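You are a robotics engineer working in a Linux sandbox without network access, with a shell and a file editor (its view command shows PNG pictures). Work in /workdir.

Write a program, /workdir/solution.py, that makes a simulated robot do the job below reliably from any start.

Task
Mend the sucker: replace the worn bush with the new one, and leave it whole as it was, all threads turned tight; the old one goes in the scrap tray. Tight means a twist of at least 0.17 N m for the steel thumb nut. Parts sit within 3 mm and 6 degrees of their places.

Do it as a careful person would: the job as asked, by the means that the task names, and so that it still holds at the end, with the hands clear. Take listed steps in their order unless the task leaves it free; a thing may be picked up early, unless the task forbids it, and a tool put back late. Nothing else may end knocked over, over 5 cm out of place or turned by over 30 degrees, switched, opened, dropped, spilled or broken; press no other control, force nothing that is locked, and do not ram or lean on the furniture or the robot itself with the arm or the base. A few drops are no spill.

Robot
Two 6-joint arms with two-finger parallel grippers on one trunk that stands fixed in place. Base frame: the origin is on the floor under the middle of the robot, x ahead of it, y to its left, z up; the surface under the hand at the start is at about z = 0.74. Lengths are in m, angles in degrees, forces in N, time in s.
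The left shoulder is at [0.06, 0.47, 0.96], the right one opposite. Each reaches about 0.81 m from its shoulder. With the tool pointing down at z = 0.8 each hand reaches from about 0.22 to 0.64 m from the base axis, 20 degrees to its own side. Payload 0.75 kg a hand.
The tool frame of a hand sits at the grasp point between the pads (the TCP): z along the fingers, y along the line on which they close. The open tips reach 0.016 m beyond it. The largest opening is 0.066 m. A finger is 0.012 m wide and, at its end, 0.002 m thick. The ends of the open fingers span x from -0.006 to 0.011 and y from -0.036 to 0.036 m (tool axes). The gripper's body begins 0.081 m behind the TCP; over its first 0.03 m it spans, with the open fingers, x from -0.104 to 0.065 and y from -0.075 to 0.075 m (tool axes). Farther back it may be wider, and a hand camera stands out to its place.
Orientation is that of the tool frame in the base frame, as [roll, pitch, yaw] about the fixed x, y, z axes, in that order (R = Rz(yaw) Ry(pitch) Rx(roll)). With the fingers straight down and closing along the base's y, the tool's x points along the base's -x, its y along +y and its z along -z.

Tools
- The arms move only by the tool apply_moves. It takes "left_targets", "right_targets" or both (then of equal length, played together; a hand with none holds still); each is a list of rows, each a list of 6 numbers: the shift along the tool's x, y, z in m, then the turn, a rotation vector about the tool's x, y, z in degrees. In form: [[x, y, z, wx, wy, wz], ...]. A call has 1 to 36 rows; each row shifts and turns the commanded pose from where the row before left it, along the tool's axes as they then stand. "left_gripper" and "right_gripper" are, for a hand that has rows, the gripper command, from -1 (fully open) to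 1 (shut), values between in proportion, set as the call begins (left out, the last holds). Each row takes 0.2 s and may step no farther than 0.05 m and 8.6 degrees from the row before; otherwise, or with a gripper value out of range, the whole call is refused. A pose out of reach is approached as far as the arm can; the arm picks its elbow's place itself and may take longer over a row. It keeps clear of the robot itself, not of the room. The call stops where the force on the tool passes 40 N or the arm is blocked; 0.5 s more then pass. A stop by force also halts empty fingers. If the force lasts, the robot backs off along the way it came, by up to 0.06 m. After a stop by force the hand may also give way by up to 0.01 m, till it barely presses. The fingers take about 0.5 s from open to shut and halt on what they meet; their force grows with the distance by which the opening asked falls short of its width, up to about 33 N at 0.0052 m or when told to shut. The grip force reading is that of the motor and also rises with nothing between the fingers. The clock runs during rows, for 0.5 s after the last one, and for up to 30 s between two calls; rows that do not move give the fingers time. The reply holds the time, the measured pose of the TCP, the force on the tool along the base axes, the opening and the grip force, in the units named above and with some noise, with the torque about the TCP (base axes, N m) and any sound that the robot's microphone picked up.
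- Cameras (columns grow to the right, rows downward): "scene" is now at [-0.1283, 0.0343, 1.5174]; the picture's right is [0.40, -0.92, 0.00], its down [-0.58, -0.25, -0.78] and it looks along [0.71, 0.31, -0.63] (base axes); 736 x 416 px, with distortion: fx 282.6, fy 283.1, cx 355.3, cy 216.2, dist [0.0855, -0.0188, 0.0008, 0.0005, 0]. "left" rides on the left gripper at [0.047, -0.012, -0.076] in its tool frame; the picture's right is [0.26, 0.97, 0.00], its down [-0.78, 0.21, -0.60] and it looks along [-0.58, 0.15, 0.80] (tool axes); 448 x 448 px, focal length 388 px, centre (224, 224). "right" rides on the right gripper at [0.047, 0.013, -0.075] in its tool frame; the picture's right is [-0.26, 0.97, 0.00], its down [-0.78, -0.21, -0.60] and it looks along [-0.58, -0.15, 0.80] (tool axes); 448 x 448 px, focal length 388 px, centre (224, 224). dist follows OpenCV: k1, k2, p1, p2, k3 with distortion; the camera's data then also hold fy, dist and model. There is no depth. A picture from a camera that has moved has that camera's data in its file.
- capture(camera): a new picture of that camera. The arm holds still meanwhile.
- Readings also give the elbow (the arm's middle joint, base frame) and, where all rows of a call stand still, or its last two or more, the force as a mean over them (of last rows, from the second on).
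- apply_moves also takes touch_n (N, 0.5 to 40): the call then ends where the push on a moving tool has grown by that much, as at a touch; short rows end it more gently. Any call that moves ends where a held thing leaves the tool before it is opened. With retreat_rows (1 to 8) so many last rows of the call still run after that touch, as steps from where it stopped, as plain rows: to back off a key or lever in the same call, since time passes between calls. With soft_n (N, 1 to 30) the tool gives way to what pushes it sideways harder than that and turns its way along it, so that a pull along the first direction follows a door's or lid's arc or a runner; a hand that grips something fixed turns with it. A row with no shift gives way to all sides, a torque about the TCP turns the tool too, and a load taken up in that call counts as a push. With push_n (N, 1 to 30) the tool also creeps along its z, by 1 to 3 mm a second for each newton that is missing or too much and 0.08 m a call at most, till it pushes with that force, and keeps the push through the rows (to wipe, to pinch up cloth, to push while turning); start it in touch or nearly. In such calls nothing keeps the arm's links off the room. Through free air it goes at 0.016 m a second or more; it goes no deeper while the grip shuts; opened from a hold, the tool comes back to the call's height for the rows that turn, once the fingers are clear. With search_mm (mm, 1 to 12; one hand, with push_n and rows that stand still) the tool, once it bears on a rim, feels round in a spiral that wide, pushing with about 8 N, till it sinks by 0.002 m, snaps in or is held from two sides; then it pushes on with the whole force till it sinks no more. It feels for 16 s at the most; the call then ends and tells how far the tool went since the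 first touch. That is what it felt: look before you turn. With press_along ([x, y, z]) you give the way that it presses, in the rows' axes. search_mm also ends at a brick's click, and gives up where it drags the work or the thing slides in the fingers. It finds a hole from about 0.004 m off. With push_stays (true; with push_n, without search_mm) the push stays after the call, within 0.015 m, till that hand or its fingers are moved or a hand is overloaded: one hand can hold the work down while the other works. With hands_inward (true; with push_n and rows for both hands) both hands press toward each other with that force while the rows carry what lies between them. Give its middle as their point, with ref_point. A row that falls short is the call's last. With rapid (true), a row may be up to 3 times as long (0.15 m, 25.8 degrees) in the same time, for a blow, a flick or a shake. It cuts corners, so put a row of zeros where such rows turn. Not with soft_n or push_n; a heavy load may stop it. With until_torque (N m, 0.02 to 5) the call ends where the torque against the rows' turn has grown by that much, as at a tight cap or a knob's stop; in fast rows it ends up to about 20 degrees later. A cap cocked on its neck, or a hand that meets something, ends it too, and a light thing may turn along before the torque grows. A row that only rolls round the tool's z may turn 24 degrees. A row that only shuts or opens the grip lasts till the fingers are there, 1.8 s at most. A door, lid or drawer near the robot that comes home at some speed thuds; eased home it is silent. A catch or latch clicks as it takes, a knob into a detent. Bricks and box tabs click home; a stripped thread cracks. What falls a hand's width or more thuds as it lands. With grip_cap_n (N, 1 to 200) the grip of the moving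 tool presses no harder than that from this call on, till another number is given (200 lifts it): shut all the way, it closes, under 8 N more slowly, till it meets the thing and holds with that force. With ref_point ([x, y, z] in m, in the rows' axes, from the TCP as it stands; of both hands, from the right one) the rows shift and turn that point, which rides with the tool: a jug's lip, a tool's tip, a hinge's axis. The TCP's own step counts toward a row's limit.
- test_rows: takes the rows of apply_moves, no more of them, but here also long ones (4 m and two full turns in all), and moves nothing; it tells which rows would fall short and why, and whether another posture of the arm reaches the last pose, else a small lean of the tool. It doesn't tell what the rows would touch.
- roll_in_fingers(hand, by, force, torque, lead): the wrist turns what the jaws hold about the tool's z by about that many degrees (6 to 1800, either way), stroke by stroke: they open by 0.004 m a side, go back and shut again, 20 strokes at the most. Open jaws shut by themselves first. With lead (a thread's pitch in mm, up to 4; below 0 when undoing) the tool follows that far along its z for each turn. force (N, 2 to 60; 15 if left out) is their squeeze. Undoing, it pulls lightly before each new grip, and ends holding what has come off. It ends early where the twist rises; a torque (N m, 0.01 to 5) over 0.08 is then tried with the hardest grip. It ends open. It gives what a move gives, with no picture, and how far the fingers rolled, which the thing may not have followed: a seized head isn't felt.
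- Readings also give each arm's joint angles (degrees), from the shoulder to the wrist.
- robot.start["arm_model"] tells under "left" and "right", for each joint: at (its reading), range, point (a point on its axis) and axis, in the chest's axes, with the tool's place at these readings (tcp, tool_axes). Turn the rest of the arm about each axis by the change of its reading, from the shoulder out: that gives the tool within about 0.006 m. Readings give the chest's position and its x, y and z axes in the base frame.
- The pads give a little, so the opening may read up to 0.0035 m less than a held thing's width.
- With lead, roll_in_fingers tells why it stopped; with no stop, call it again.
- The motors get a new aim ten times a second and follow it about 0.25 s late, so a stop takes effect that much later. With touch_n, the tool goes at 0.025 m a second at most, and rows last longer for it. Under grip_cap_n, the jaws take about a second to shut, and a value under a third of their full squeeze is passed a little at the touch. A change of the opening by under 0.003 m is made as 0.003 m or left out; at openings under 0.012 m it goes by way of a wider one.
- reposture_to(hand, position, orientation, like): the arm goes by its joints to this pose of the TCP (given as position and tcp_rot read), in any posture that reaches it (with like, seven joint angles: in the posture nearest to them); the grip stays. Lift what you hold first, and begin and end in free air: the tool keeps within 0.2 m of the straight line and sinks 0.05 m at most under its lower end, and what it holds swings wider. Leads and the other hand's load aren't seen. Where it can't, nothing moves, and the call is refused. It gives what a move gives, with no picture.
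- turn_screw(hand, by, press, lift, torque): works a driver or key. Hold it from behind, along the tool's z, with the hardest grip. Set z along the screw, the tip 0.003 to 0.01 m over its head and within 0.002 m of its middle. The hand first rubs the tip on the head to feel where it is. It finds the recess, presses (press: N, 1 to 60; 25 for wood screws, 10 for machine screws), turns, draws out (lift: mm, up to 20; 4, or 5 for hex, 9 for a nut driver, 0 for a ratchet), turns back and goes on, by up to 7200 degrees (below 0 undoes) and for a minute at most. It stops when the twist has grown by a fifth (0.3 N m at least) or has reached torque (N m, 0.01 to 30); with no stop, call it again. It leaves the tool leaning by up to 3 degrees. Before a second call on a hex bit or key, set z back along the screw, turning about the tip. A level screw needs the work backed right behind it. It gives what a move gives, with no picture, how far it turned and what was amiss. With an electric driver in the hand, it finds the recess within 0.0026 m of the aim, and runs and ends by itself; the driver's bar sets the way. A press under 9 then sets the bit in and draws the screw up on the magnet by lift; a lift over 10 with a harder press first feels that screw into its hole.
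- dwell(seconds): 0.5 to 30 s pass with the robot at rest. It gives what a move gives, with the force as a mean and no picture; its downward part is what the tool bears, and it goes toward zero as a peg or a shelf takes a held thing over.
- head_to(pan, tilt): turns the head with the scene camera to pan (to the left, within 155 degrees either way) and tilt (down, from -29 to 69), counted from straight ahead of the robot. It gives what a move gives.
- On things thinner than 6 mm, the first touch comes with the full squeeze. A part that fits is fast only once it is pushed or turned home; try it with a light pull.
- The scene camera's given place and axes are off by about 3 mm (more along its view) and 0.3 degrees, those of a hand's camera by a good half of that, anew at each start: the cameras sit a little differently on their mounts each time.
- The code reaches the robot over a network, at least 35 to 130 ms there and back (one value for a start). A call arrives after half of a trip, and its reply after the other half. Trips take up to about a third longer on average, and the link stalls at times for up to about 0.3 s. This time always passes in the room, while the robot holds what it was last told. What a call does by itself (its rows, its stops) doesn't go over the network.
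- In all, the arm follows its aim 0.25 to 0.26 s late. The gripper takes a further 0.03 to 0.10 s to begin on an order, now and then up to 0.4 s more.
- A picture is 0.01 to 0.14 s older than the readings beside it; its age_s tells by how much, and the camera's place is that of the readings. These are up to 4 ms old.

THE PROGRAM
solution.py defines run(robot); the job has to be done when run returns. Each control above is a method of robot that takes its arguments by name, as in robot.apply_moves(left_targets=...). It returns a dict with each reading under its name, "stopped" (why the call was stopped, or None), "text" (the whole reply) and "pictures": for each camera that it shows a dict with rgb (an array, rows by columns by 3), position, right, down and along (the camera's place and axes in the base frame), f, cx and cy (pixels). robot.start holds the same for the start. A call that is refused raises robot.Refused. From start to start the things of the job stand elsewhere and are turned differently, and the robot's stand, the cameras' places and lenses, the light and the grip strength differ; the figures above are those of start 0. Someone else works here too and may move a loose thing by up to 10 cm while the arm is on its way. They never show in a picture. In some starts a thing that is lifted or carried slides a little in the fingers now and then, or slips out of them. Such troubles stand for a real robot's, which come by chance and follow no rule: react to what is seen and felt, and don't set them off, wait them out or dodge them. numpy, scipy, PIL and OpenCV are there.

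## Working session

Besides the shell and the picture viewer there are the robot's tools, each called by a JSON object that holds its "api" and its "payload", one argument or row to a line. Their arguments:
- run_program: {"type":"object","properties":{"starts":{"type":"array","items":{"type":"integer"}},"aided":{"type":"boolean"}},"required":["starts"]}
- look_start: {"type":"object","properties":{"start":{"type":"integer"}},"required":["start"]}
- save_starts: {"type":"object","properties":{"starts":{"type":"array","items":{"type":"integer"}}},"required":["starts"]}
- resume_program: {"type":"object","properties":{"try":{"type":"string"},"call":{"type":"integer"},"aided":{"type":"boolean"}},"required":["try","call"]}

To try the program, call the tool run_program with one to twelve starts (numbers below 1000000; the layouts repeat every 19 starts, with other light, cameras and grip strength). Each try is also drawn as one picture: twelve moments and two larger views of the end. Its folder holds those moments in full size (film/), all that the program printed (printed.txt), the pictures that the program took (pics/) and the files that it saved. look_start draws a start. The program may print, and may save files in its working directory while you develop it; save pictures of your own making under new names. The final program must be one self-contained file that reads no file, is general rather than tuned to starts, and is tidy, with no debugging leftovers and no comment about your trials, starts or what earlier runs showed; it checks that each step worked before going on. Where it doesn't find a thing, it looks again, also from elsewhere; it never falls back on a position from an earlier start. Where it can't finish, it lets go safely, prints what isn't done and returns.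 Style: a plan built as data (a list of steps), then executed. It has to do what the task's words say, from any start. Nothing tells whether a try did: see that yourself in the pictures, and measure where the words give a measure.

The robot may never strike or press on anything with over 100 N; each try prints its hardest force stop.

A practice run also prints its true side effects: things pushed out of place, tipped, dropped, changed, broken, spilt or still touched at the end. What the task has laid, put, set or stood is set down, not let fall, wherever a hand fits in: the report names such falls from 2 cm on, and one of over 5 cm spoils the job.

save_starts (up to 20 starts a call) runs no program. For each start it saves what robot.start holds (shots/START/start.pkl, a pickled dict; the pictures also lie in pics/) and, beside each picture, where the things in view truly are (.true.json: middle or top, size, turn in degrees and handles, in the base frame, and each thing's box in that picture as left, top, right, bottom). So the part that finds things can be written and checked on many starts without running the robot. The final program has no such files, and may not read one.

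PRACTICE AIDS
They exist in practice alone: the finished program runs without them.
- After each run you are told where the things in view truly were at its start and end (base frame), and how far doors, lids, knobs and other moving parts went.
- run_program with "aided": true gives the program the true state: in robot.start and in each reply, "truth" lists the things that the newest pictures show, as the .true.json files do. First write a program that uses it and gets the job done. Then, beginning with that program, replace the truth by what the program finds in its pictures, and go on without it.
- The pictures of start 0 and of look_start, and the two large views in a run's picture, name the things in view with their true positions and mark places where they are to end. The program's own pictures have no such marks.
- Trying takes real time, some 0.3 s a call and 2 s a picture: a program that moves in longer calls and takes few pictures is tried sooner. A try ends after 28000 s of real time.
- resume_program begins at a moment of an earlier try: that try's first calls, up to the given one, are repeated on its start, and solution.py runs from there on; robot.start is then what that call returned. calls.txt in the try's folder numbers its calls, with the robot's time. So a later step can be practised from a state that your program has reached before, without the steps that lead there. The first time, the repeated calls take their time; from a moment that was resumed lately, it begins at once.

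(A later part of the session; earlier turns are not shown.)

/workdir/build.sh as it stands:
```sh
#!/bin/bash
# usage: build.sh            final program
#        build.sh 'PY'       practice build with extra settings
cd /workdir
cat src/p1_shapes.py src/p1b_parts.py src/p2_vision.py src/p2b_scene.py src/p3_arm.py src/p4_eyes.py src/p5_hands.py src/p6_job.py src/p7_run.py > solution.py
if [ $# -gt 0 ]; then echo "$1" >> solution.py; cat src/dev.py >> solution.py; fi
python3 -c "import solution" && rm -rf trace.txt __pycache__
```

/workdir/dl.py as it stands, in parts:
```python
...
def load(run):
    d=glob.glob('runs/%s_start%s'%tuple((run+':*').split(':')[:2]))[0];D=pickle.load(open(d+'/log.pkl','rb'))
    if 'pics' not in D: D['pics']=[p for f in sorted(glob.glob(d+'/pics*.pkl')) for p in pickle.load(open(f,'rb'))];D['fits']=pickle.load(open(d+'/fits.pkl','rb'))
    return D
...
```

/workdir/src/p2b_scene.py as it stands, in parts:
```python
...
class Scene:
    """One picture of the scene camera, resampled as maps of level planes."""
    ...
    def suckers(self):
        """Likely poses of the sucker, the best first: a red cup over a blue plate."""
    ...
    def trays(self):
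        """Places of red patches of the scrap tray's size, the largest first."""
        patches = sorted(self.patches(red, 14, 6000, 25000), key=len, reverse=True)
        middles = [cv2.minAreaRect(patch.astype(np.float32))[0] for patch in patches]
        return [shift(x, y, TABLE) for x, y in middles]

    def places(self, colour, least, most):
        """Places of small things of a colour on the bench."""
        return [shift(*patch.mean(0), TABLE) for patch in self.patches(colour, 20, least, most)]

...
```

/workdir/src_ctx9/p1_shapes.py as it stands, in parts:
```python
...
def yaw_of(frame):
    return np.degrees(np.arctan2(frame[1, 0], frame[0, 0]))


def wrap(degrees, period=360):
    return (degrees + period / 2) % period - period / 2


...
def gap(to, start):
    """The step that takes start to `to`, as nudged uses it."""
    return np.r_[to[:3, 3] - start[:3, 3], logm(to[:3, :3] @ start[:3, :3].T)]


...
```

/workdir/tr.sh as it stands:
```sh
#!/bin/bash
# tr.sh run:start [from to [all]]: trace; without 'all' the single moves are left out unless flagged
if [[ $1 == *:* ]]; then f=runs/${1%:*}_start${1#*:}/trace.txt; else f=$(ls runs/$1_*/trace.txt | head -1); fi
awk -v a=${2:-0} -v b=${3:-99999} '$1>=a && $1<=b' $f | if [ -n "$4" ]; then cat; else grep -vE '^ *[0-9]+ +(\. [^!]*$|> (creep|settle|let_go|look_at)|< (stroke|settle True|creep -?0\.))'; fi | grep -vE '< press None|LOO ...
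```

{"api": "save_starts", "payload": {
  "starts": [120,121,122,123,124,125,126,127,128,129,130,131,132,133,134,135,136,137,138,139]
}}

```text
shots/120: start.pkl, pics/000_scene.true.json, pics/000_right.true.json, pics/000_left.true.json
shots/121: start.pkl, pics/000_scene.true.json, pics/000_right.true.json, pics/000_left.true.json
shots/122: start.pkl, pics/000_scene.true.json, pics/000_right.true.json, pics/000_left.true.json
shots/123: start.pkl, pics/000_scene.true.json, pics/000_right.true.json, pics/000_left.true.json
shots/124: start.pkl, pics/000_scene.true.json, pics/000_right.true.json, pics/000_left.true.json
shots/125: start.pkl, pics/000_scene.true.json, pics/000_right.true.json, pics/000_left.true.json
shots/126: start.pkl, pics/000_scene.true.json, pics/000_right.true.json, pics/000_left.true.json
shots/127: start.pkl, pics/000_scene.true.json, pics/000_right.true.json, pics/000_left.true.json
shots/128: start.pkl, pics/000_scene.true.json, pics/000_right.true.json, pics/000_left.true.json
shots/129: start.pkl, pics/000_scene.true.json, pics/000_right.true.json, pics/000_left.true.json
shots/130: start.pkl, pics/000_scene.true.json, pics/000_right.true.json, pics/000_left.true.json
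shots/131: start.pkl, pics/000_scene.true.json, pics/000_right.true.json, pics/000_left.true.json
shots/132: start.pkl, pics/000_scene.true.json, pics/000_right.true.json, pics/000_left.true.json
shots/133: start.pkl, pics/000_scene.true.json, pics/000_right.true.json, pics/000_left.true.json
shots/134: start.pkl, pics/000_scene.true.json, pics/000_right.true.json, pics/000_left.true.json
shots/135: start.pkl, pics/000_scene.true.json, pics/000_right.true.json, pics/000_left.true.json
shots/136: start.pkl, pics/000_scene.true.json, pics/000_right.true.json, pics/000_left.true.json
shots/137: start.pkl, pics/000_scene.true.json, pics/000_right.true.json, pics/000_left.true.json
shots/138: start.pkl, pics/000_scene.true.json, pics/000_right.true.json, pics/000_left.true.json
shots/139: start.pkl, pics/000_scene.true.json, pics/000_right.true.json, pics/000_left.true.json
```

{"api": "save_starts", "payload": {
  "starts": [140,141,142,143,144,145,146,147,148,149,150,151,152,153,154,155,156,157,158,159]
}}

```text
shots/140: start.pkl, pics/000_scene.true.json, pics/000_right.true.json, pics/000_left.true.json
shots/141: start.pkl, pics/000_scene.true.json, pics/000_right.true.json, pics/000_left.true.json
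shots/142: start.pkl, pics/000_scene.true.json, pics/000_right.true.json, pics/000_left.true.json
shots/143: start.pkl, pics/000_scene.true.json, pics/000_right.true.json, pics/000_left.true.json
shots/144: start.pkl, pics/000_scene.true.json, pics/000_right.true.json, pics/000_left.true.json
shots/145: start.pkl, pics/000_scene.true.json, pics/000_right.true.json, pics/000_left.true.json
shots/146: start.pkl, pics/000_scene.true.json, pics/000_right.true.json, pics/000_left.true.json
shots/147: start.pkl, pics/000_scene.true.json, pics/000_right.true.json, pics/000_left.true.json
shots/148: start.pkl, pics/000_scene.true.json, pics/000_right.true.json, pics/000_left.true.json
shots/149: start.pkl, pics/000_scene.true.json, pics/000_right.true.json, pics/000_left.true.json
shots/150: start.pkl, pics/000_scene.true.json, pics/000_right.true.json, pics/000_left.true.json
shots/151: start.pkl, pics/000_scene.true.json, pics/000_right.true.json, pics/000_left.true.json
shots/152: start.pkl, pics/000_scene.true.json, pics/000_right.true.json, pics/000_left.true.json
shots/153: start.pkl, pics/000_scene.true.json, pics/000_right.true.json, pics/000_left.true.json
shots/154: start.pkl, pics/000_scene.true.json, pics/000_right.true.json, pics/000_left.true.json
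shots/155: start.pkl, pics/000_scene.true.json, pics/000_right.true.json, pics/000_left.true.json
shots/156: start.pkl, pics/000_scene.true.json, pics/000_right.true.json, pics/000_left.true.json
shots/157: start.pkl, pics/000_scene.true.json, pics/000_right.true.json, pics/000_left.true.json
shots/158: start.pkl, pics/000_scene.true.json, pics/000_right.true.json, pics/000_left.true.json
shots/159: start.pkl, pics/000_scene.true.json, pics/000_right.true.json, pics/000_left.true.json
```

```bash
cd /workdir && cat > t35.py <<'E'
from t23 import *
import os
for k in map(int,sys.argv[1:]):
    s=pickle.load(open(f'shots/{k}/start.pkl','rb'));P=s['pictures'];T=json.load(open(f'shots/{k}/pics/000_scene.true.json'))
    T=T if isinstance(T,list) else T.get('things',T)
    sc=Scene(P['scene']);su=sc.suckers();tr=sc.trays()
    def tp(n): 
        c=[t for t in T if n in t['name'] and 'centre' in t];return (1000*np.array(c[0]['centre'][:2]),c[0]['yaw']) if c else None
    def err(f,n):
        t=tp(n)
        if not f: return 'NONE' if t else 'hid'
        return 'noT' if t is None else f"{np.linalg.norm(f[0][:2,3]-t[0]):.0f}"
    b=[p for p in sc.places(brass,250,2200) if su and 40<np.linalg.norm(gap(p,su[0])[:2])<330]
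    def cast(c):
        m=np.median(P[c]['rgb'][:150].reshape(-1,3),0)+1;return f"{np.percentile(P[c]['rgb'],80):.0f}({np.log(m[0]/m[2]):+.1f})"
    print(k,*[cast(c) for c in('scene','left','right')],'S',err(su,'plate'),f"{wrap(yaw_of(su[0])-tp('plate')[1]):.0f}" if su and tp('plate') else '','T',err(tr,'tray'),'B',err(b,'new bush'),end=' | ' if k%2==0 else '\n')
E
python3 t35.py $(seq 100 159)
```

```text
100 144(+0.0) 138(+0.0) 122(-0.0) S 4 0 T 1 B 11 | 101 137(+0.2) 154(+0.1) 139(+0.2) S 2 0 T 1 B 8
102 168(+0.1) 193(+0.1) 143(+0.0) S 4 -2 T 2 B NONE | 103 175(+0.1) 145(+0.1) 140(+0.1) S 4 -2 T 5 B 4
104 187(+0.3) 186(-0.0) 149(+0.1) S 4 -1 T 2 B 7 | 105 136(+0.3) 117(+0.0) 103(+0.1) S 3 -2 T 6 B NONE
106 181(-0.0) 167(+0.2) 127(-0.0) S 5 0 T 5 B 12 | 107 159(+0.1) 155(-0.0) 146(+0.0) S 3 -2 T 5 B 5
108 146(+0.1) 114(+0.0) 141(+0.0) S 13 0 T 10 B 14 | 109 146(+0.1) 181(-0.2) 154(-0.0) S 7 1 T 9 B 2
110 141(+0.3) 148(+0.0) 135(+0.0) S 5 0 T 3 B 3 | 111 183(+0.1) 149(+0.0) 142(+0.1) S 1 0 T 3 B 5
112 154(+0.0) 127(-0.0) 122(+0.1) S 2 0 T 5 B 5 | 113 187(+0.1) 165(+0.1) 138(+0.1) S 6 0 T 8 B 9
114 169(+0.0) 115(+0.1) 145(+0.1) S 4 -1 T 8 B 4 | 115 130(+0.2) 134(+0.0) 122(+0.0) S 0 0 T 4 B 4
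116 139(+0.2) 181(-0.1) 121(+0.0) S 7 -1 T 6 B 13 | 117 140(+0.2) 116(-0.0) 116(+0.1) S 6 0 T 1 B 13
118 163(+0.1) 139(+0.0) 148(+0.0) S 0 0 T 3 B 8 | 119 166(+0.1) 144(+0.1) 152(+0.2) S 1 0 T 3 B 6
120 165(+0.1) 142(+0.0) 119(+0.1) S 3 -2 T 2 B 9 | 121 132(+0.2) 138(+0.1) 114(+0.1) S 2 0 T 2 B NONE
122 152(+0.1) 140(+0.1) 139(+0.1) S 2 0 T 2 B 5 | 123 136(+0.2) 150(+0.0) 140(+0.1) S 9 -1 T 10 B 6
124 161(+0.1) 176(-0.0) 143(+0.1) S 7 -4 T 6 B NONE | 125 120(+0.2) 143(+0.0) 107(+0.1) S 8 -2 T 5 B 13
126 110(+0.2) 142(+0.0) 125(+0.1) S 0 0 T 3 B 7 | 127 151(+0.1) 144(+0.0) 148(+0.1) S 2 0 T 5 B 3
128 123(+0.3) 182(+0.0) 124(+0.0) S 7 1 T 3 B 9 | 129 148(+0.3) 151(+0.0) 90(+0.1) S 2 -2 T 3 B 8
130 183(+0.0) 156(+0.0) 147(-0.1) S 6 0 T 3 B 6 | 131 174(+0.1) 148(+0.1) 136(+0.0) S 2 -2 T 3 B 8
132 131(+0.1) 114(-0.1) 112(+0.0) S 5 0 T 8 B 2 | 133 167(+0.1) 167(-0.0) 169(+0.1) S 5 -1 T 9 B 0
134 115(+0.2) 140(+0.1) 140(+0.1) S 9 0 T 5 B 13 | 135 146(+0.3) 207(-0.0) 143(-0.0) S 7 1 T 10 B 10
136 147(+0.3) 202(+0.0) 139(+0.1) S 9 -2 T 5 B 14 | 137 155(+0.1) 147(-0.0) 146(-0.0) S 5 0 T 6 B 11
138 144(+0.1) 155(+0.3) 130(+0.0) S 8 0 T 1 B 16 | 139 194(+0.0) 160(+0.0) 145(+0.1) S 8 0 T 5 B 10
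140 188(+0.0) 148(+0.0) 155(+0.0) S 6 -2 T 5 B hid | 141 191(-0.0) 143(-0.0) 165(+0.0) S 4 0 T 1 B 8
142 149(-0.0) 162(-0.2) 111(+0.0) S 4 1 T 7 B 2 | 143 195(-0.0) 164(-0.1) 139(-0.0) S 3 0 T 4 B NONE
144 131(+0.2) 125(+0.0) 171(+0.1) S 3 0 T 5 B 9 | 145 179(+0.1) 150(-0.0) 121(+0.1) S 7 0 T 7 B 2
146 166(-0.1) 158(+0.0) 148(+0.1) S 5 -4 T 9 B 4 | 147 151(+0.1) 231(-0.0) 157(-0.0) S 8 -1 T 4 B 9
148 141(+0.1) 138(+0.1) 141(-0.0) S 6 0 T 6 B 1 | 149 127(+0.1) 120(-0.0) 134(-0.0) S 8 -2 T 4 B 10
150 121(+0.1) 132(+0.1) 129(+0.0) S 4 0 T 3 B 11 | 151 145(+0.2) 152(+0.1) 142(+0.1) S 9 0 T 6 B 14
152 158(+0.1) 133(+0.0) 135(+0.0) S 3 1 T 6 B 2 | 153 139(+0.0) 130(-0.1) 125(-0.2) S 10 -2 T 6 B 12
154 133(+0.1) 188(+0.1) 150(+0.1) S 6 -1 T 2 B 6 | 155 157(+0.0) 166(-0.1) 144(-0.1) S 3 0 T 3 B 9
156 165(+0.1) 162(+0.1) 157(+0.2) S 11 0 T 5 B 18 | 157 141(+0.1) 147(+0.1) 131(+0.1) S 8 0 T 6 B 5
158 133(+0.2) 131(+0.0) 119(+0.1) S 10 -2 T 4 B 14 | 159 139(+0.1) 134(-0.0) 130(+0.1) S 2 0 T 4 B NONE
```

```bash
cd /workdir && for r in runs/05*_* runs/047*; do s=$(grep "> search\|> retrieve" $r/trace.txt | head -5 | awk '{printf "%s %s %s; ",$1,substr($3,1,3),$4}'); [ -n "$s" ] && echo "${r#runs/} $s"; done; ./build.sh 'TRIES=5'; rm -rf runs/048_*
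```

```text
050_start38 1052 ret cup; 1056 sea cup; 
050_start40 908 ret cup; 912 sea cup; 
050_start42 595 sea new; 
050_start43 434 sea new; 848 sea ring; 
050_start44 436 sea new; 
050_start45 12 sea new; 
050_start46 562 sea new; 
050_start48 12 sea new; 
050_start49 919 ret cup; 923 sea cup; 
051_start46 557 sea new; 
051_start50 488 sea worn; 493 sea worn; 542 sea worn; 591 sea worn; 640 sea worn; 
051_start52 912 ret cup; 916 sea cup; 
051_start53 397 ret plate; 626 ret second; 626 sea second; 779 ret first; 779 sea first; 
051_start57 682 sea first; 
051_start58 928 sea cup; 
047_start1 531 sea plate; 
047_start13 402 sea second; 406 sea second; 411 sea second; 418 sea second; 425 sea second; 
047_start14 498 ret plate; 498 sea plate; 
047_start16 640 sea worn; 
047_start18 607 ret second; 607 sea second; 635 sea second; 640 sea second; 644 sea second; 
047_start5 376 ret worn; 
```

{"api": "run_program", "payload": {
  "starts": [50,147,135,136,102,108,124,138,153,156,109,104],
  "aided": true
}}

```text
start 50: the program ran to its end; ended at 1464 s after 1061 calls; force stops 1, the hardest at 40 N; side effects: none; picture: runs/055_start50/film.png
truly, at the start (base frame, m): new bush middle [0.555, 0.252, 0.755], turned 111.0 degrees; blue cover plate middle [0.54, 0.12, 0.804], turned -90.0 degrees; steel thumb nut middle [0.54, 0.165, 0.814], turned -90.0 degrees; steel thumb nut middle [0.54, 0.075, 0.814], turned -90.0 degrees; red sucker cup middle [0.54, 0.12, 0.847], turned -90.0 degrees; scrap tray top [0.27, -0.16, 0.744], turned -101.0 degrees; scrap tray middle [0.27, -0.16, 0.752], turned -101.0 degrees
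truly, at the end (base frame, m): sucker piston middle [0.54, 0.12, 0.802], turned -95.0 degrees; new bush middle [0.54, 0.12, 0.793], turned 107.0 degrees; blue cover plate middle [0.539, 0.12, 0.804], turned -90.0 degrees; white spacer ring middle [0.54, 0.12, 0.832], turned -92.0 degrees; steel thumb nut middle [0.54, 0.165, 0.814], turned -132.0 degrees; steel thumb nut middle [0.54, 0.075, 0.814], turned -106.0 degrees; red sucker cup middle [0.54, 0.12, 0.847], turned -91.0 degrees; worn bush middle [0.272, -0.154, 0.759], turned -107.0 degrees; scrap tray top [0.27, -0.16, 0.744], turned -101.0 degrees; scrap tray middle [0.27, -0.16, 0.752], turned -101.0 degrees
The sucker is mended, and the worn bush is in the scrap tray.

calls 1061 pictures 117 real 1386 clock 1463.7

start 147: the program ran to its end; ended at 1405 s after 984 calls; force stops 0; side effects: none; picture: runs/055_start147/film.png
truly, at the start (base frame, m): sucker piston middle [0.509, 0.255, 0.802], turned -45.0 degrees; new bush middle [0.331, 0.201, 0.755], turned -157.0 degrees; blue cover plate middle [0.509, 0.255, 0.804], turned -45.0 degrees; white spacer ring middle [0.509, 0.255, 0.832], turned -45.0 degrees; steel thumb nut middle [0.477, 0.286, 0.814], turned -45.0 degrees; steel thumb nut middle [0.541, 0.223, 0.814], turned -45.0 degrees; red sucker cup middle [0.509, 0.255, 0.847], turned -45.0 degrees; worn bush middle [0.509, 0.255, 0.793], turned -45.0 degrees; scrap tray top [0.516, -0.134, 0.744], turned -56.0 degrees; scrap tray middle [0.516, -0.134, 0.752], turned -56.0 degrees
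truly, at the end (base frame, m): sucker piston middle [0.51, 0.255, 0.802], turned -42.0 degrees; new bush middle [0.51, 0.254, 0.793], turned -132.0 degrees; blue cover plate middle [0.51, 0.255, 0.804], turned -45.0 degrees; white spacer ring middle [0.51, 0.255, 0.832], turned -44.0 degrees; steel thumb nut middle [0.477, 0.286, 0.814], turned -79.0 degrees; steel thumb nut middle [0.541, 0.223, 0.814], turned -80.0 degrees; red sucker cup middle [0.51, 0.255, 0.847], turned -42.0 degrees; worn bush middle [0.52, -0.136, 0.759], turned -98.0 degrees; scrap tray top [0.516, -0.134, 0.744], turned -56.0 degrees; scrap tray middle [0.516, -0.134, 0.752], turned -56.0 degrees; leaflet middle [0.736, 0.407, 0.873], turned -46.0 degrees
The sucker is mended, and the worn bush is in the scrap tray.

calls 984 pictures 124 real 1346 clock 1404.6

start 135: the program ran to its end; ended at 1276 s after 970 calls; force stops 0; side effects: none; picture: runs/055_start135/film.png
truly, at the start (base frame, m): sucker piston middle [0.509, 0.255, 0.802], turned -45.0 degrees; new bush middle [0.337, 0.218, 0.755], turned -172.0 degrees; blue cover plate middle [0.509, 0.255, 0.804], turned -45.0 degrees; white spacer ring middle [0.509, 0.255, 0.832], turned -45.0 degrees; steel thumb nut middle [0.477, 0.286, 0.814], turned -45.0 degrees; steel thumb nut middle [0.541, 0.223, 0.814], turned -45.0 degrees; red sucker cup middle [0.509, 0.255, 0.847], turned -45.0 degrees; worn bush middle [0.509, 0.255, 0.793], turned -45.0 degrees; scrap tray top [0.516, -0.134, 0.744], turned -56.0 degrees; scrap tray middle [0.516, -0.134, 0.752], turned -56.0 degrees
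truly, at the end (base frame, m): sucker piston middle [0.509, 0.255, 0.802], turned -40.0 degrees; new bush middle [0.51, 0.255, 0.793], turned -154.0 degrees; blue cover plate middle [0.509, 0.254, 0.804], turned -45.0 degrees; white spacer ring middle [0.509, 0.254, 0.832], turned -49.0 degrees; steel thumb nut middle [0.477, 0.286, 0.814], turned -92.0 degrees; steel thumb nut middle [0.541, 0.223, 0.814], turned -78.0 degrees; red sucker cup middle [0.509, 0.255, 0.847], turned -41.0 degrees; worn bush middle [0.519, -0.139, 0.759], turned -100.0 degrees; scrap tray top [0.516, -0.134, 0.744], turned -56.0 degrees; scrap tray middle [0.516, -0.134, 0.752], turned -56.0 degrees; leaflet middle [0.746, 0.384, 0.873], turned -57.0 degrees
[365] take off plate: the part has left the fingers
The sucker is mended, and the worn bush is in the scrap tray.

calls 970 pictures 112 real 1241 clock 1276.4

start 136: the program ran to its end; ended at 1578 s after 1186 calls; force stops 2, the hardest at 40 N; side effects: none; picture: runs/055_start136/film.png
truly, at the start (base frame, m): sucker piston middle [0.54, 0.12, 0.802], turned -90.0 degrees; new bush middle [0.574, 0.238, 0.755], turned -24.0 degrees; blue cover plate middle [0.54, 0.12, 0.804], turned -90.0 degrees; white spacer ring middle [0.54, 0.12, 0.832], turned -90.0 degrees; steel thumb nut middle [0.54, 0.165, 0.814], turned -90.0 degrees; steel thumb nut middle [0.54, 0.075, 0.814], turned -90.0 degrees; red sucker cup middle [0.54, 0.12, 0.847], turned -90.0 degrees; worn bush middle [0.54, 0.12, 0.793], turned -90.0 degrees; scrap tray top [0.27, -0.16, 0.744], turned -101.0 degrees; scrap tray middle [0.27, -0.16, 0.752], turned -101.0 degrees
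truly, at the end (base frame, m): sucker piston middle [0.54, 0.12, 0.802], turned -94.0 degrees; new bush middle [0.54, 0.12, 0.793], turned -2.0 degrees; blue cover plate middle [0.54, 0.12, 0.804], turned -90.0 degrees; white spacer ring middle [0.54, 0.12, 0.832], turned -88.0 degrees; steel thumb nut middle [0.54, 0.165, 0.814], turned -128.0 degrees; steel thumb nut middle [0.54, 0.075, 0.814], turned -105.0 degrees; red sucker cup middle [0.54, 0.12, 0.847], turned -90.0 degrees; worn bush middle [0.272, -0.159, 0.759], turned -106.0 degrees; scrap tray top [0.27, -0.16, 0.744], turned -101.0 degrees; scrap tray middle [0.27, -0.16, 0.752], turned -101.0 degrees
[587] put on new bush: the new bush does not go onto its pin
The sucker is mended, and the worn bush is in the scrap tray.

calls 1186 pictures 137 real 1495 clock 1577.5

start 102: the program ran to its end; ended at 1513 s after 1018 calls; force stops 2, the hardest at 40 N; side effects: none; picture: runs/055_start102/film.png
truly, at the start (base frame, m): new bush middle [0.596, 0.139, 0.755], turned 74.0 degrees; blue cover plate middle [0.54, 0.17, 0.804], turned -90.0 degrees; white spacer ring middle [0.54, 0.17, 0.832], turned -90.0 degrees; steel thumb nut middle [0.54, 0.215, 0.814], turned -90.0 degrees; steel thumb nut middle [0.54, 0.125, 0.814], turned -90.0 degrees; red sucker cup middle [0.54, 0.17, 0.847], turned -90.0 degrees; worn bush middle [0.54, 0.17, 0.793], turned -90.0 degrees; scrap tray top [0.27, -0.11, 0.744], turned -101.0 degrees; scrap tray middle [0.27, -0.11, 0.752], turned -101.0 degrees
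truly, at the end (base frame, m): sucker piston middle [0.54, 0.17, 0.802], turned -90.0 degrees; new bush middle [0.54, 0.17, 0.793], turned 35.0 degrees; blue cover plate middle [0.54, 0.17, 0.804], turned -90.0 degrees; white spacer ring middle [0.54, 0.169, 0.832], turned -92.0 degrees; steel thumb nut middle [0.54, 0.215, 0.814], turned -128.0 degrees; steel thumb nut middle [0.54, 0.125, 0.814], turned -65.0 degrees; red sucker cup middle [0.54, 0.17, 0.847], turned -97.0 degrees; worn bush middle [0.268, -0.107, 0.759], turned -119.0 degrees; scrap tray top [0.27, -0.11, 0.744], turned -101.0 degrees; scrap tray middle [0.27, -0.11, 0.752], turned -101.0 degrees
The sucker is mended, and the worn bush is in the scrap tray.

calls 1018 pictures 110 real 1433 clock 1513.2

start 108: the program ran to its end; ended at 1649 s after 1184 calls; force stops 0; side effects: none; picture: runs/055_start108/film.png
truly, at the start (base frame, m): new bush middle [0.492, 0.171, 0.755], turned -142.0 degrees; blue cover plate middle [0.59, 0.22, 0.804], turned -90.0 degrees; white spacer ring middle [0.59, 0.22, 0.832], turned -90.0 degrees; steel thumb nut middle [0.59, 0.265, 0.814], turned -90.0 degrees; steel thumb nut middle [0.59, 0.175, 0.814], turned -90.0 degrees; red sucker cup middle [0.59, 0.22, 0.847], turned -90.0 degrees; worn bush middle [0.59, 0.22, 0.793], turned -90.0 degrees; scrap tray top [0.32, -0.06, 0.744], turned -101.0 degrees; scrap tray middle [0.32, -0.06, 0.752], turned -101.0 degrees
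truly, at the end (base frame, m): sucker piston middle [0.591, 0.22, 0.803], turned -87.0 degrees; new bush middle [0.59, 0.22, 0.793], turned -146.0 degrees; blue cover plate middle [0.59, 0.22, 0.804], turned -90.0 degrees; white spacer ring middle [0.591, 0.22, 0.832], turned -94.0 degrees; steel thumb nut middle [0.59, 0.265, 0.814], turned -53.0 degrees; steel thumb nut middle [0.59, 0.175, 0.814], turned -107.0 degrees; red sucker cup middle [0.591, 0.22, 0.848], turned -87.0 degrees; worn bush middle [0.328, -0.065, 0.759], turned -101.0 degrees; scrap tray top [0.32, -0.06, 0.744], turned -101.0 degrees; scrap tray middle [0.32, -0.06, 0.752], turned -101.0 degrees
[443] scrap worn bush: the part has left the fingers
[809] screw on first nut: the part has left the fingers
[854] screw on first nut: the part has left the fingers
The sucker is mended, and the worn bush is in the scrap tray.

calls 1184 pictures 137 real 1563 clock 1649.4

start 124: the program ran to its end; ended at 1400 s after 997 calls; force stops 0; side effects: none; picture: runs/055_start124/film.png
truly, at the start (base frame, m): sucker piston middle [0.54, 0.17, 0.802], turned -90.0 degrees; new bush middle [0.644, 0.201, 0.755], turned 26.0 degrees; blue cover plate middle [0.54, 0.17, 0.804], turned -90.0 degrees; white spacer ring middle [0.54, 0.17, 0.832], turned -90.0 degrees; steel thumb nut middle [0.54, 0.215, 0.814], turned -90.0 degrees; steel thumb nut middle [0.54, 0.125, 0.814], turned -90.0 degrees; red sucker cup middle [0.54, 0.17, 0.847], turned -90.0 degrees; worn bush middle [0.54, 0.17, 0.793], turned -90.0 degrees; scrap tray top [0.27, -0.11, 0.744], turned -101.0 degrees; scrap tray middle [0.27, -0.11, 0.752], turned -101.0 degrees
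truly, at the end (base frame, m): sucker piston middle [0.54, 0.17, 0.802], turned -91.0 degrees; new bush middle [0.541, 0.17, 0.793], turned -19.0 degrees; blue cover plate middle [0.54, 0.17, 0.804], turned -89.0 degrees; white spacer ring middle [0.541, 0.17, 0.832], turned -91.0 degrees; steel thumb nut middle [0.54, 0.215, 0.814], turned -132.0 degrees; steel thumb nut middle [0.54, 0.125, 0.814], turned -40.0 degrees; red sucker cup middle [0.54, 0.17, 0.847], turned -87.0 degrees; worn bush middle [0.271, -0.11, 0.759], turned -115.0 degrees; scrap tray top [0.27, -0.11, 0.744], turned -101.0 degrees; scrap tray middle [0.27, -0.11, 0.752], turned -101.0 degrees
[748] screw on first nut: the part has left the fingers
The sucker is mended, and the worn bush is in the scrap tray.

calls 997 pictures 114 real 1377 clock 1400.4

start 138: the program ran to its end; ended at 1048 s after 534 calls; force stops 0; side effects: none; picture: runs/055_start138/film.png
truly, at the start (base frame, m): new bush middle [0.608, 0.408, 0.755], turned 48.0 degrees; blue cover plate middle [0.54, 0.17, 0.804], turned -90.0 degrees; steel thumb nut middle [0.54, 0.215, 0.814], turned -90.0 degrees; steel thumb nut middle [0.54, 0.125, 0.814], turned -90.0 degrees; red sucker cup middle [0.54, 0.17, 0.847], turned -90.0 degrees; scrap tray top [0.27, -0.11, 0.744], turned -101.0 degrees; scrap tray middle [0.27, -0.11, 0.752], turned -101.0 degrees
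truly, at the end (base frame, m): sucker piston middle [0.541, 0.171, 0.803], turned -90.0 degrees; new bush middle [0.608, 0.408, 0.755], turned 48.0 degrees; blue cover plate middle [0.541, 0.171, 0.804], turned -90.0 degrees; white spacer ring middle [0.399, 0.178, 0.746], turned -98.0 degrees; steel thumb nut middle [0.46, 0.305, 0.746], turned -56.0 degrees; steel thumb nut middle [0.38, 0.295, 0.746], turned -77.0 degrees; red sucker cup middle [0.426, 0.241, 0.748], turned -90.0 degrees; worn bush middle [0.54, 0.17, 0.793], turned -90.0 degrees; scrap tray top [0.27, -0.11, 0.744], turned -101.0 degrees; scrap tray middle [0.27, -0.11, 0.752], turned -101.0 degrees
[370] take off plate: the fingers could not be put round the plate
[410] take off plate: the fingers could not be put round the plate
[450] take off plate: the fingers could not be put round the plate
[490] take off plate: the fingers could not be put round the plate
[530] take off plate: the fingers could not be put round the plate
Not done: take off plate, scrap worn bush, press piston, put on new bush, put on plate, screw on second nut, screw on first nut, tighten second nut, tighten first nut, put on ring, snap on cup, stand clear

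calls 534 pictures 114 real 932 clock 1047.5

start 153: the program ran to its end; ended at 1336 s after 1014 calls; force stops 0; side effects: none; picture: runs/055_start153/film.png
truly, at the start (base frame, m): new bush middle [0.515, 0.053, 0.755], turned 96.0 degrees; blue cover plate middle [0.54, 0.17, 0.804], turned -90.0 degrees; white spacer ring middle [0.54, 0.17, 0.832], turned -90.0 degrees; steel thumb nut middle [0.54, 0.215, 0.814], turned -90.0 degrees; steel thumb nut middle [0.54, 0.125, 0.814], turned -90.0 degrees; red sucker cup middle [0.54, 0.17, 0.847], turned -90.0 degrees; worn bush middle [0.54, 0.17, 0.793], turned -90.0 degrees; scrap tray top [0.27, -0.11, 0.744], turned -101.0 degrees; scrap tray middle [0.27, -0.11, 0.752], turned -101.0 degrees
truly, at the end (base frame, m): sucker piston middle [0.54, 0.17, 0.802], turned -85.0 degrees; new bush middle [0.54, 0.17, 0.793], turned 128.0 degrees; blue cover plate middle [0.54, 0.17, 0.804], turned -91.0 degrees; white spacer ring middle [0.54, 0.17, 0.832], turned -83.0 degrees; steel thumb nut middle [0.54, 0.215, 0.814], turned -130.0 degrees; steel thumb nut middle [0.54, 0.125, 0.814], turned -103.0 degrees; red sucker cup middle [0.54, 0.17, 0.847], turned -90.0 degrees; worn bush middle [0.278, -0.11, 0.759], turned -118.0 degrees; scrap tray top [0.27, -0.11, 0.744], turned -101.0 degrees; scrap tray middle [0.27, -0.11, 0.752], turned -101.0 degrees
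The sucker is mended, and the worn bush is in the scrap tray.

calls 1014 pictures 105 real 1264 clock 1336.3

start 156: the program ran to its end; ended at 1615 s after 1097 calls; force stops 1, the hardest at 40 N; side effects: none; picture: runs/055_start156/film.png
truly, at the start (base frame, m): sucker piston middle [0.54, 0.17, 0.802], turned -90.0 degrees; new bush middle [0.662, 0.236, 0.755], turned -79.0 degrees; blue cover plate middle [0.54, 0.17, 0.804], turned -90.0 degrees; white spacer ring middle [0.54, 0.17, 0.832], turned -90.0 degrees; steel thumb nut middle [0.54, 0.215, 0.814], turned -90.0 degrees; steel thumb nut middle [0.54, 0.125, 0.814], turned -90.0 degrees; red sucker cup middle [0.54, 0.17, 0.847], turned -90.0 degrees; worn bush middle [0.54, 0.17, 0.793], turned -90.0 degrees; scrap tray top [0.27, -0.11, 0.744], turned -101.0 degrees; scrap tray middle [0.27, -0.11, 0.752], turned -101.0 degrees
truly, at the end (base frame, m): sucker piston middle [0.54, 0.17, 0.802], turned -91.0 degrees; new bush middle [0.54, 0.17, 0.793], turned -143.0 degrees; blue cover plate middle [0.54, 0.169, 0.804], turned -90.0 degrees; white spacer ring middle [0.54, 0.17, 0.832], turned -92.0 degrees; steel thumb nut middle [0.54, 0.215, 0.814], turned 97.0 degrees; steel thumb nut middle [0.54, 0.125, 0.814], turned -62.0 degrees; red sucker cup middle [0.54, 0.17, 0.847], turned -91.0 degrees; worn bush middle [0.272, -0.105, 0.759], turned -118.0 degrees; scrap tray top [0.27, -0.11, 0.744], turned -101.0 degrees; scrap tray middle [0.27, -0.11, 0.752], turned -101.0 degrees
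[380] unscrew second nut: the part has left the fingers
[772] screw on first nut: the part has left the fingers
The sucker is mended, and the worn bush is in the scrap tray.

calls 1097 pictures 124 real 1567 clock 1614.9

start 109: the program ran to its end; ended at 1298 s after 964 calls; force stops 0; side effects: none; picture: runs/055_start109/film.png
truly, at the start (base frame, m): sucker piston middle [0.509, 0.255, 0.802], turned -45.0 degrees; new bush middle [0.331, 0.201, 0.755], turned -157.0 degrees; blue cover plate middle [0.509, 0.255, 0.804], turned -45.0 degrees; white spacer ring middle [0.509, 0.255, 0.832], turned -45.0 degrees; steel thumb nut middle [0.477, 0.286, 0.814], turned -45.0 degrees; steel thumb nut middle [0.541, 0.223, 0.814], turned -45.0 degrees; red sucker cup middle [0.509, 0.255, 0.847], turned -45.0 degrees; worn bush middle [0.509, 0.255, 0.793], turned -45.0 degrees; scrap tray top [0.516, -0.134, 0.744], turned -56.0 degrees; scrap tray middle [0.516, -0.134, 0.752], turned -56.0 degrees
truly, at the end (base frame, m): sucker piston middle [0.509, 0.255, 0.802], turned -38.0 degrees; new bush middle [0.51, 0.254, 0.793], turned -134.0 degrees; blue cover plate middle [0.51, 0.254, 0.804], turned -45.0 degrees; white spacer ring middle [0.51, 0.254, 0.832], turned -45.0 degrees; steel thumb nut middle [0.477, 0.286, 0.814], turned -81.0 degrees; steel thumb nut middle [0.541, 0.223, 0.814], turned -73.0 degrees; red sucker cup middle [0.509, 0.255, 0.847], turned -46.0 degrees; worn bush middle [0.514, -0.139, 0.759], turned -100.0 degrees; scrap tray top [0.516, -0.134, 0.744], turned -56.0 degrees; scrap tray middle [0.516, -0.134, 0.752], turned -56.0 degrees; leaflet middle [0.726, 0.406, 0.873], turned -46.0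 degrees
The sucker is mended, and the worn bush is in the scrap tray.

calls 964 pictures 118 real 1237 clock 1297.7

start 104: the program ran to its end; ended at 1312 s after 986 calls; force stops 0; side effects: none; picture: runs/055_start104/film.png
truly, at the start (base frame, m): sucker piston middle [0.58, 0.255, 0.802], turned -45.0 degrees; new bush middle [0.372, 0.324, 0.755], turned 66.0 degrees; blue cover plate middle [0.58, 0.255, 0.804], turned -45.0 degrees; white spacer ring middle [0.58, 0.255, 0.832], turned -45.0 degrees; steel thumb nut middle [0.548, 0.286, 0.814], turned -45.0 degrees; steel thumb nut middle [0.612, 0.223, 0.814], turned -45.0 degrees; red sucker cup middle [0.58, 0.255, 0.847], turned -45.0 degrees; worn bush middle [0.58, 0.255, 0.793], turned -45.0 degrees; scrap tray top [0.587, -0.134, 0.744], turned -56.0 degrees; scrap tray middle [0.587, -0.134, 0.752], turned -56.0 degrees
truly, at the end (base frame, m): sucker piston middle [0.58, 0.255, 0.802], turned -33.0 degrees; new bush middle [0.58, 0.254, 0.793], turned 70.0 degrees; blue cover plate middle [0.581, 0.254, 0.804], turned -46.0 degrees; white spacer ring middle [0.58, 0.255, 0.832], turned -63.0 degrees; steel thumb nut middle [0.548, 0.286, 0.814], turned -88.0 degrees; steel thumb nut middle [0.612, 0.223, 0.814], turned -68.0 degrees; red sucker cup middle [0.58, 0.255, 0.847], turned -43.0 degrees; worn bush middle [0.585, -0.132, 0.759], turned -109.0 degrees; scrap tray top [0.587, -0.134, 0.744], turned -56.0 degrees; scrap tray middle [0.587, -0.134, 0.752], turned -56.0 degrees
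[545] put on plate: the part has left the fingers
The sucker is mended, and the worn bush is in the scrap tray.

calls 986 pictures 118 real 1277 clock 1312.4
```

```bash
cd /workdir && wc -l src/*.py && ./tr.sh 055:138 325 372
```

```text
    60 src/base0.py
   186 src/dev.py
    22 src/e1.py
    29 src/e10.py
    20 src/e11.py
    43 src/e2.py
    44 src/e3.py
    12 src/e4.py
    15 src/e5.py
    14 src/e6.py
    14 src/e7.py
    18 src/e8.py
    20 src/e9.py
   252 src/p1_shapes.py
   136 src/p1b_parts.py
   243 src/p2_vision.py
    66 src/p2b_scene.py
   364 src/p3_arm.py
   250 src/p4_eyes.py
   411 src/p5_hands.py
   278 src/p6_job.py
    27 src/p7_run.py
   136 src/vis0.py
    27 src/x1.py
    84 src/x_job0.py
  2771 total
329 < creep 3.19
333 < sight 0.71/316 corr [0.1 -0.2 0.2] [0 0 -0]
333 < locate second nut True 0.59/111 foot [-125.6 -159.6 -0.8] mid [-125.5 -159.7] tilt 0.4 | true [-125 -160] foot 0 tilt 0 yaw -77
333 == 8 @call 333 clock 505.4
333 ##### take_off plate
333 > reach_for plate 0
335 < sight 0.70/387 corr [-0.2 -0.9 -1.3] [0 -0.4 0]
335 < locate plate False 0.80/191 foot [0 0 60.5] mid [0 0] tilt 0.0 | true [-1 1] foot 60 tilt 0
335 > search plate
337 < sight 0.67/868 corr [-1.2 -0.9 -1] [0.1 -0.4 -0]
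337 < locate plate True 0.91/246 foot [-0.2 0.5 60.2] mid [-0.2 0.5] tilt 0.2 | true [-1 1] foot 60 tilt 0
340 < sight 0.72/355 corr [0.7 -0.3 -0.4] [0.1 0.2 0]
340 < locate plate False 0.81/191 foot [-0.2 0.5 60.2] mid [-0.2 0.5] tilt 0.2 | true [-1 1] foot 60 tilt 0
340 > search plate
342 < sight 0.74/877 corr [-0.6 -0.7 -0.7] [0 -0.3 0]
342 < locate plate True 0.92/255 foot [-0.3 0.7 60.2] mid [-0.3 0.7] tilt 0.1 | true [-1 1] foot 60 tilt 0
344 < sight 0.71/353 corr [0.3 0.1 -0.3] [0.1 0.2 -0]
344 < locate plate False 0.85/157 foot [-0.3 0.7 60.2] mid [-0.3 0.7] tilt 0.1 | true [-1 1] foot 60 tilt 0
344 > search plate
347 < sight 0.79/853 corr [-0.5 -0.4 -0.6] [0 -0.2 -0]
347 < locate plate True 0.92/246 foot [-0.4 0.8 60.2] mid [-0.4 0.8] tilt 0.2 | true [-1 1] foot 60 tilt 0
349 < sight 0.71/335 corr [0.7 0.2 0.1] [0.1 0.3 -0.1]
349 < locate plate False 0.84/156 foot [-0.4 0.8 60.2] mid [-0.4 0.8] tilt 0.2 | true [-1 1] foot 60 tilt 0
349 > search plate
351 < sight 0.81/858 corr [-0.3 -0.4 -0.4] [0 -0.1 0]
351 < locate plate True 0.92/248 foot [-0.5 0.9 60.3] mid [-0.6 0.9] tilt 0.3 | true [-1 1] foot 60 tilt 0
354 < sight 0.71/336 corr [0.8 0.3 0.2] [0.1 0.3 -0.1]
354 < locate plate False 0.80/180 foot [-0.5 0.9 60.3] mid [-0.6 0.9] tilt 0.3 | true [-1 1] foot 60 tilt 0
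354 > search plate
356 < sight 0.83/850 corr [-0.1 -0.4 -0.3] [-0.1 -0.1 0]
356 < locate plate True 0.93/245 foot [-0.5 0.9 60.4] mid [-0.6 0.9] tilt 0.3 | true [-1 1] foot 60 tilt 0
358 < sight 0.71/336 corr [0.7 0.3 -0] [0.1 0.4 -0]
358 < locate plate False 0.81/177 foot [-0.5 0.9 60.4] mid [-0.6 0.9] tilt 0.3 | true [-1 1] foot 60 tilt 0
358 > search plate
361 < sight 0.84/852 corr [-0.2 -0.3 -0] [-0.1 -0.1 0.1]
361 < locate plate True 0.93/249 foot [-0.6 0.8 60.5] mid [-0.6 0.9] tilt 0.4 | true [-1 1] foot 60 tilt 0
363 < sight 0.72/334 corr [0.6 0.2 0.1] [0.1 0.2 -0]
363 < locate plate False 0.85/155 foot [-0.6 0.8 60.5] mid [-0.6 0.9] tilt 0.4 | true [-1 1] foot 60 tilt 0
363 > search plate
365 < sight 0.84/852 corr [-0.2 -0.4 -0.1] [-0.1 -0.1 -0]
365 < locate plate True 0.93/252 foot [-0.6 0.9 60.5] mid [-0.6 0.9] tilt 0.4 | true [-1 1] foot 60 tilt 0
368 < sight 0.70/337 corr [0.5 0.3 0.1] [0.1 0.4 -0]
368 < locate plate False 0.81/192 foot [-0.6 0.9 60.5] mid [-0.6 0.9] tilt 0.4 | true [-1 1] foot 60 tilt 0
368 > search plate
370 < sight 0.84/845 corr [-0.1 -0.2 0.1] [-0.1 -0.1 0]
370 < locate plate True 0.93/244 foot [-0.6 0.9 60.5] mid [-0.6 0.9] tilt 0.4 | true [-1 1] foot 60 tilt 0
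370 < reach_for RAISED Trouble the fingers could not be put round the plate
370 STEP RAISED the fingers could not be put round the plate
370 > recover
```

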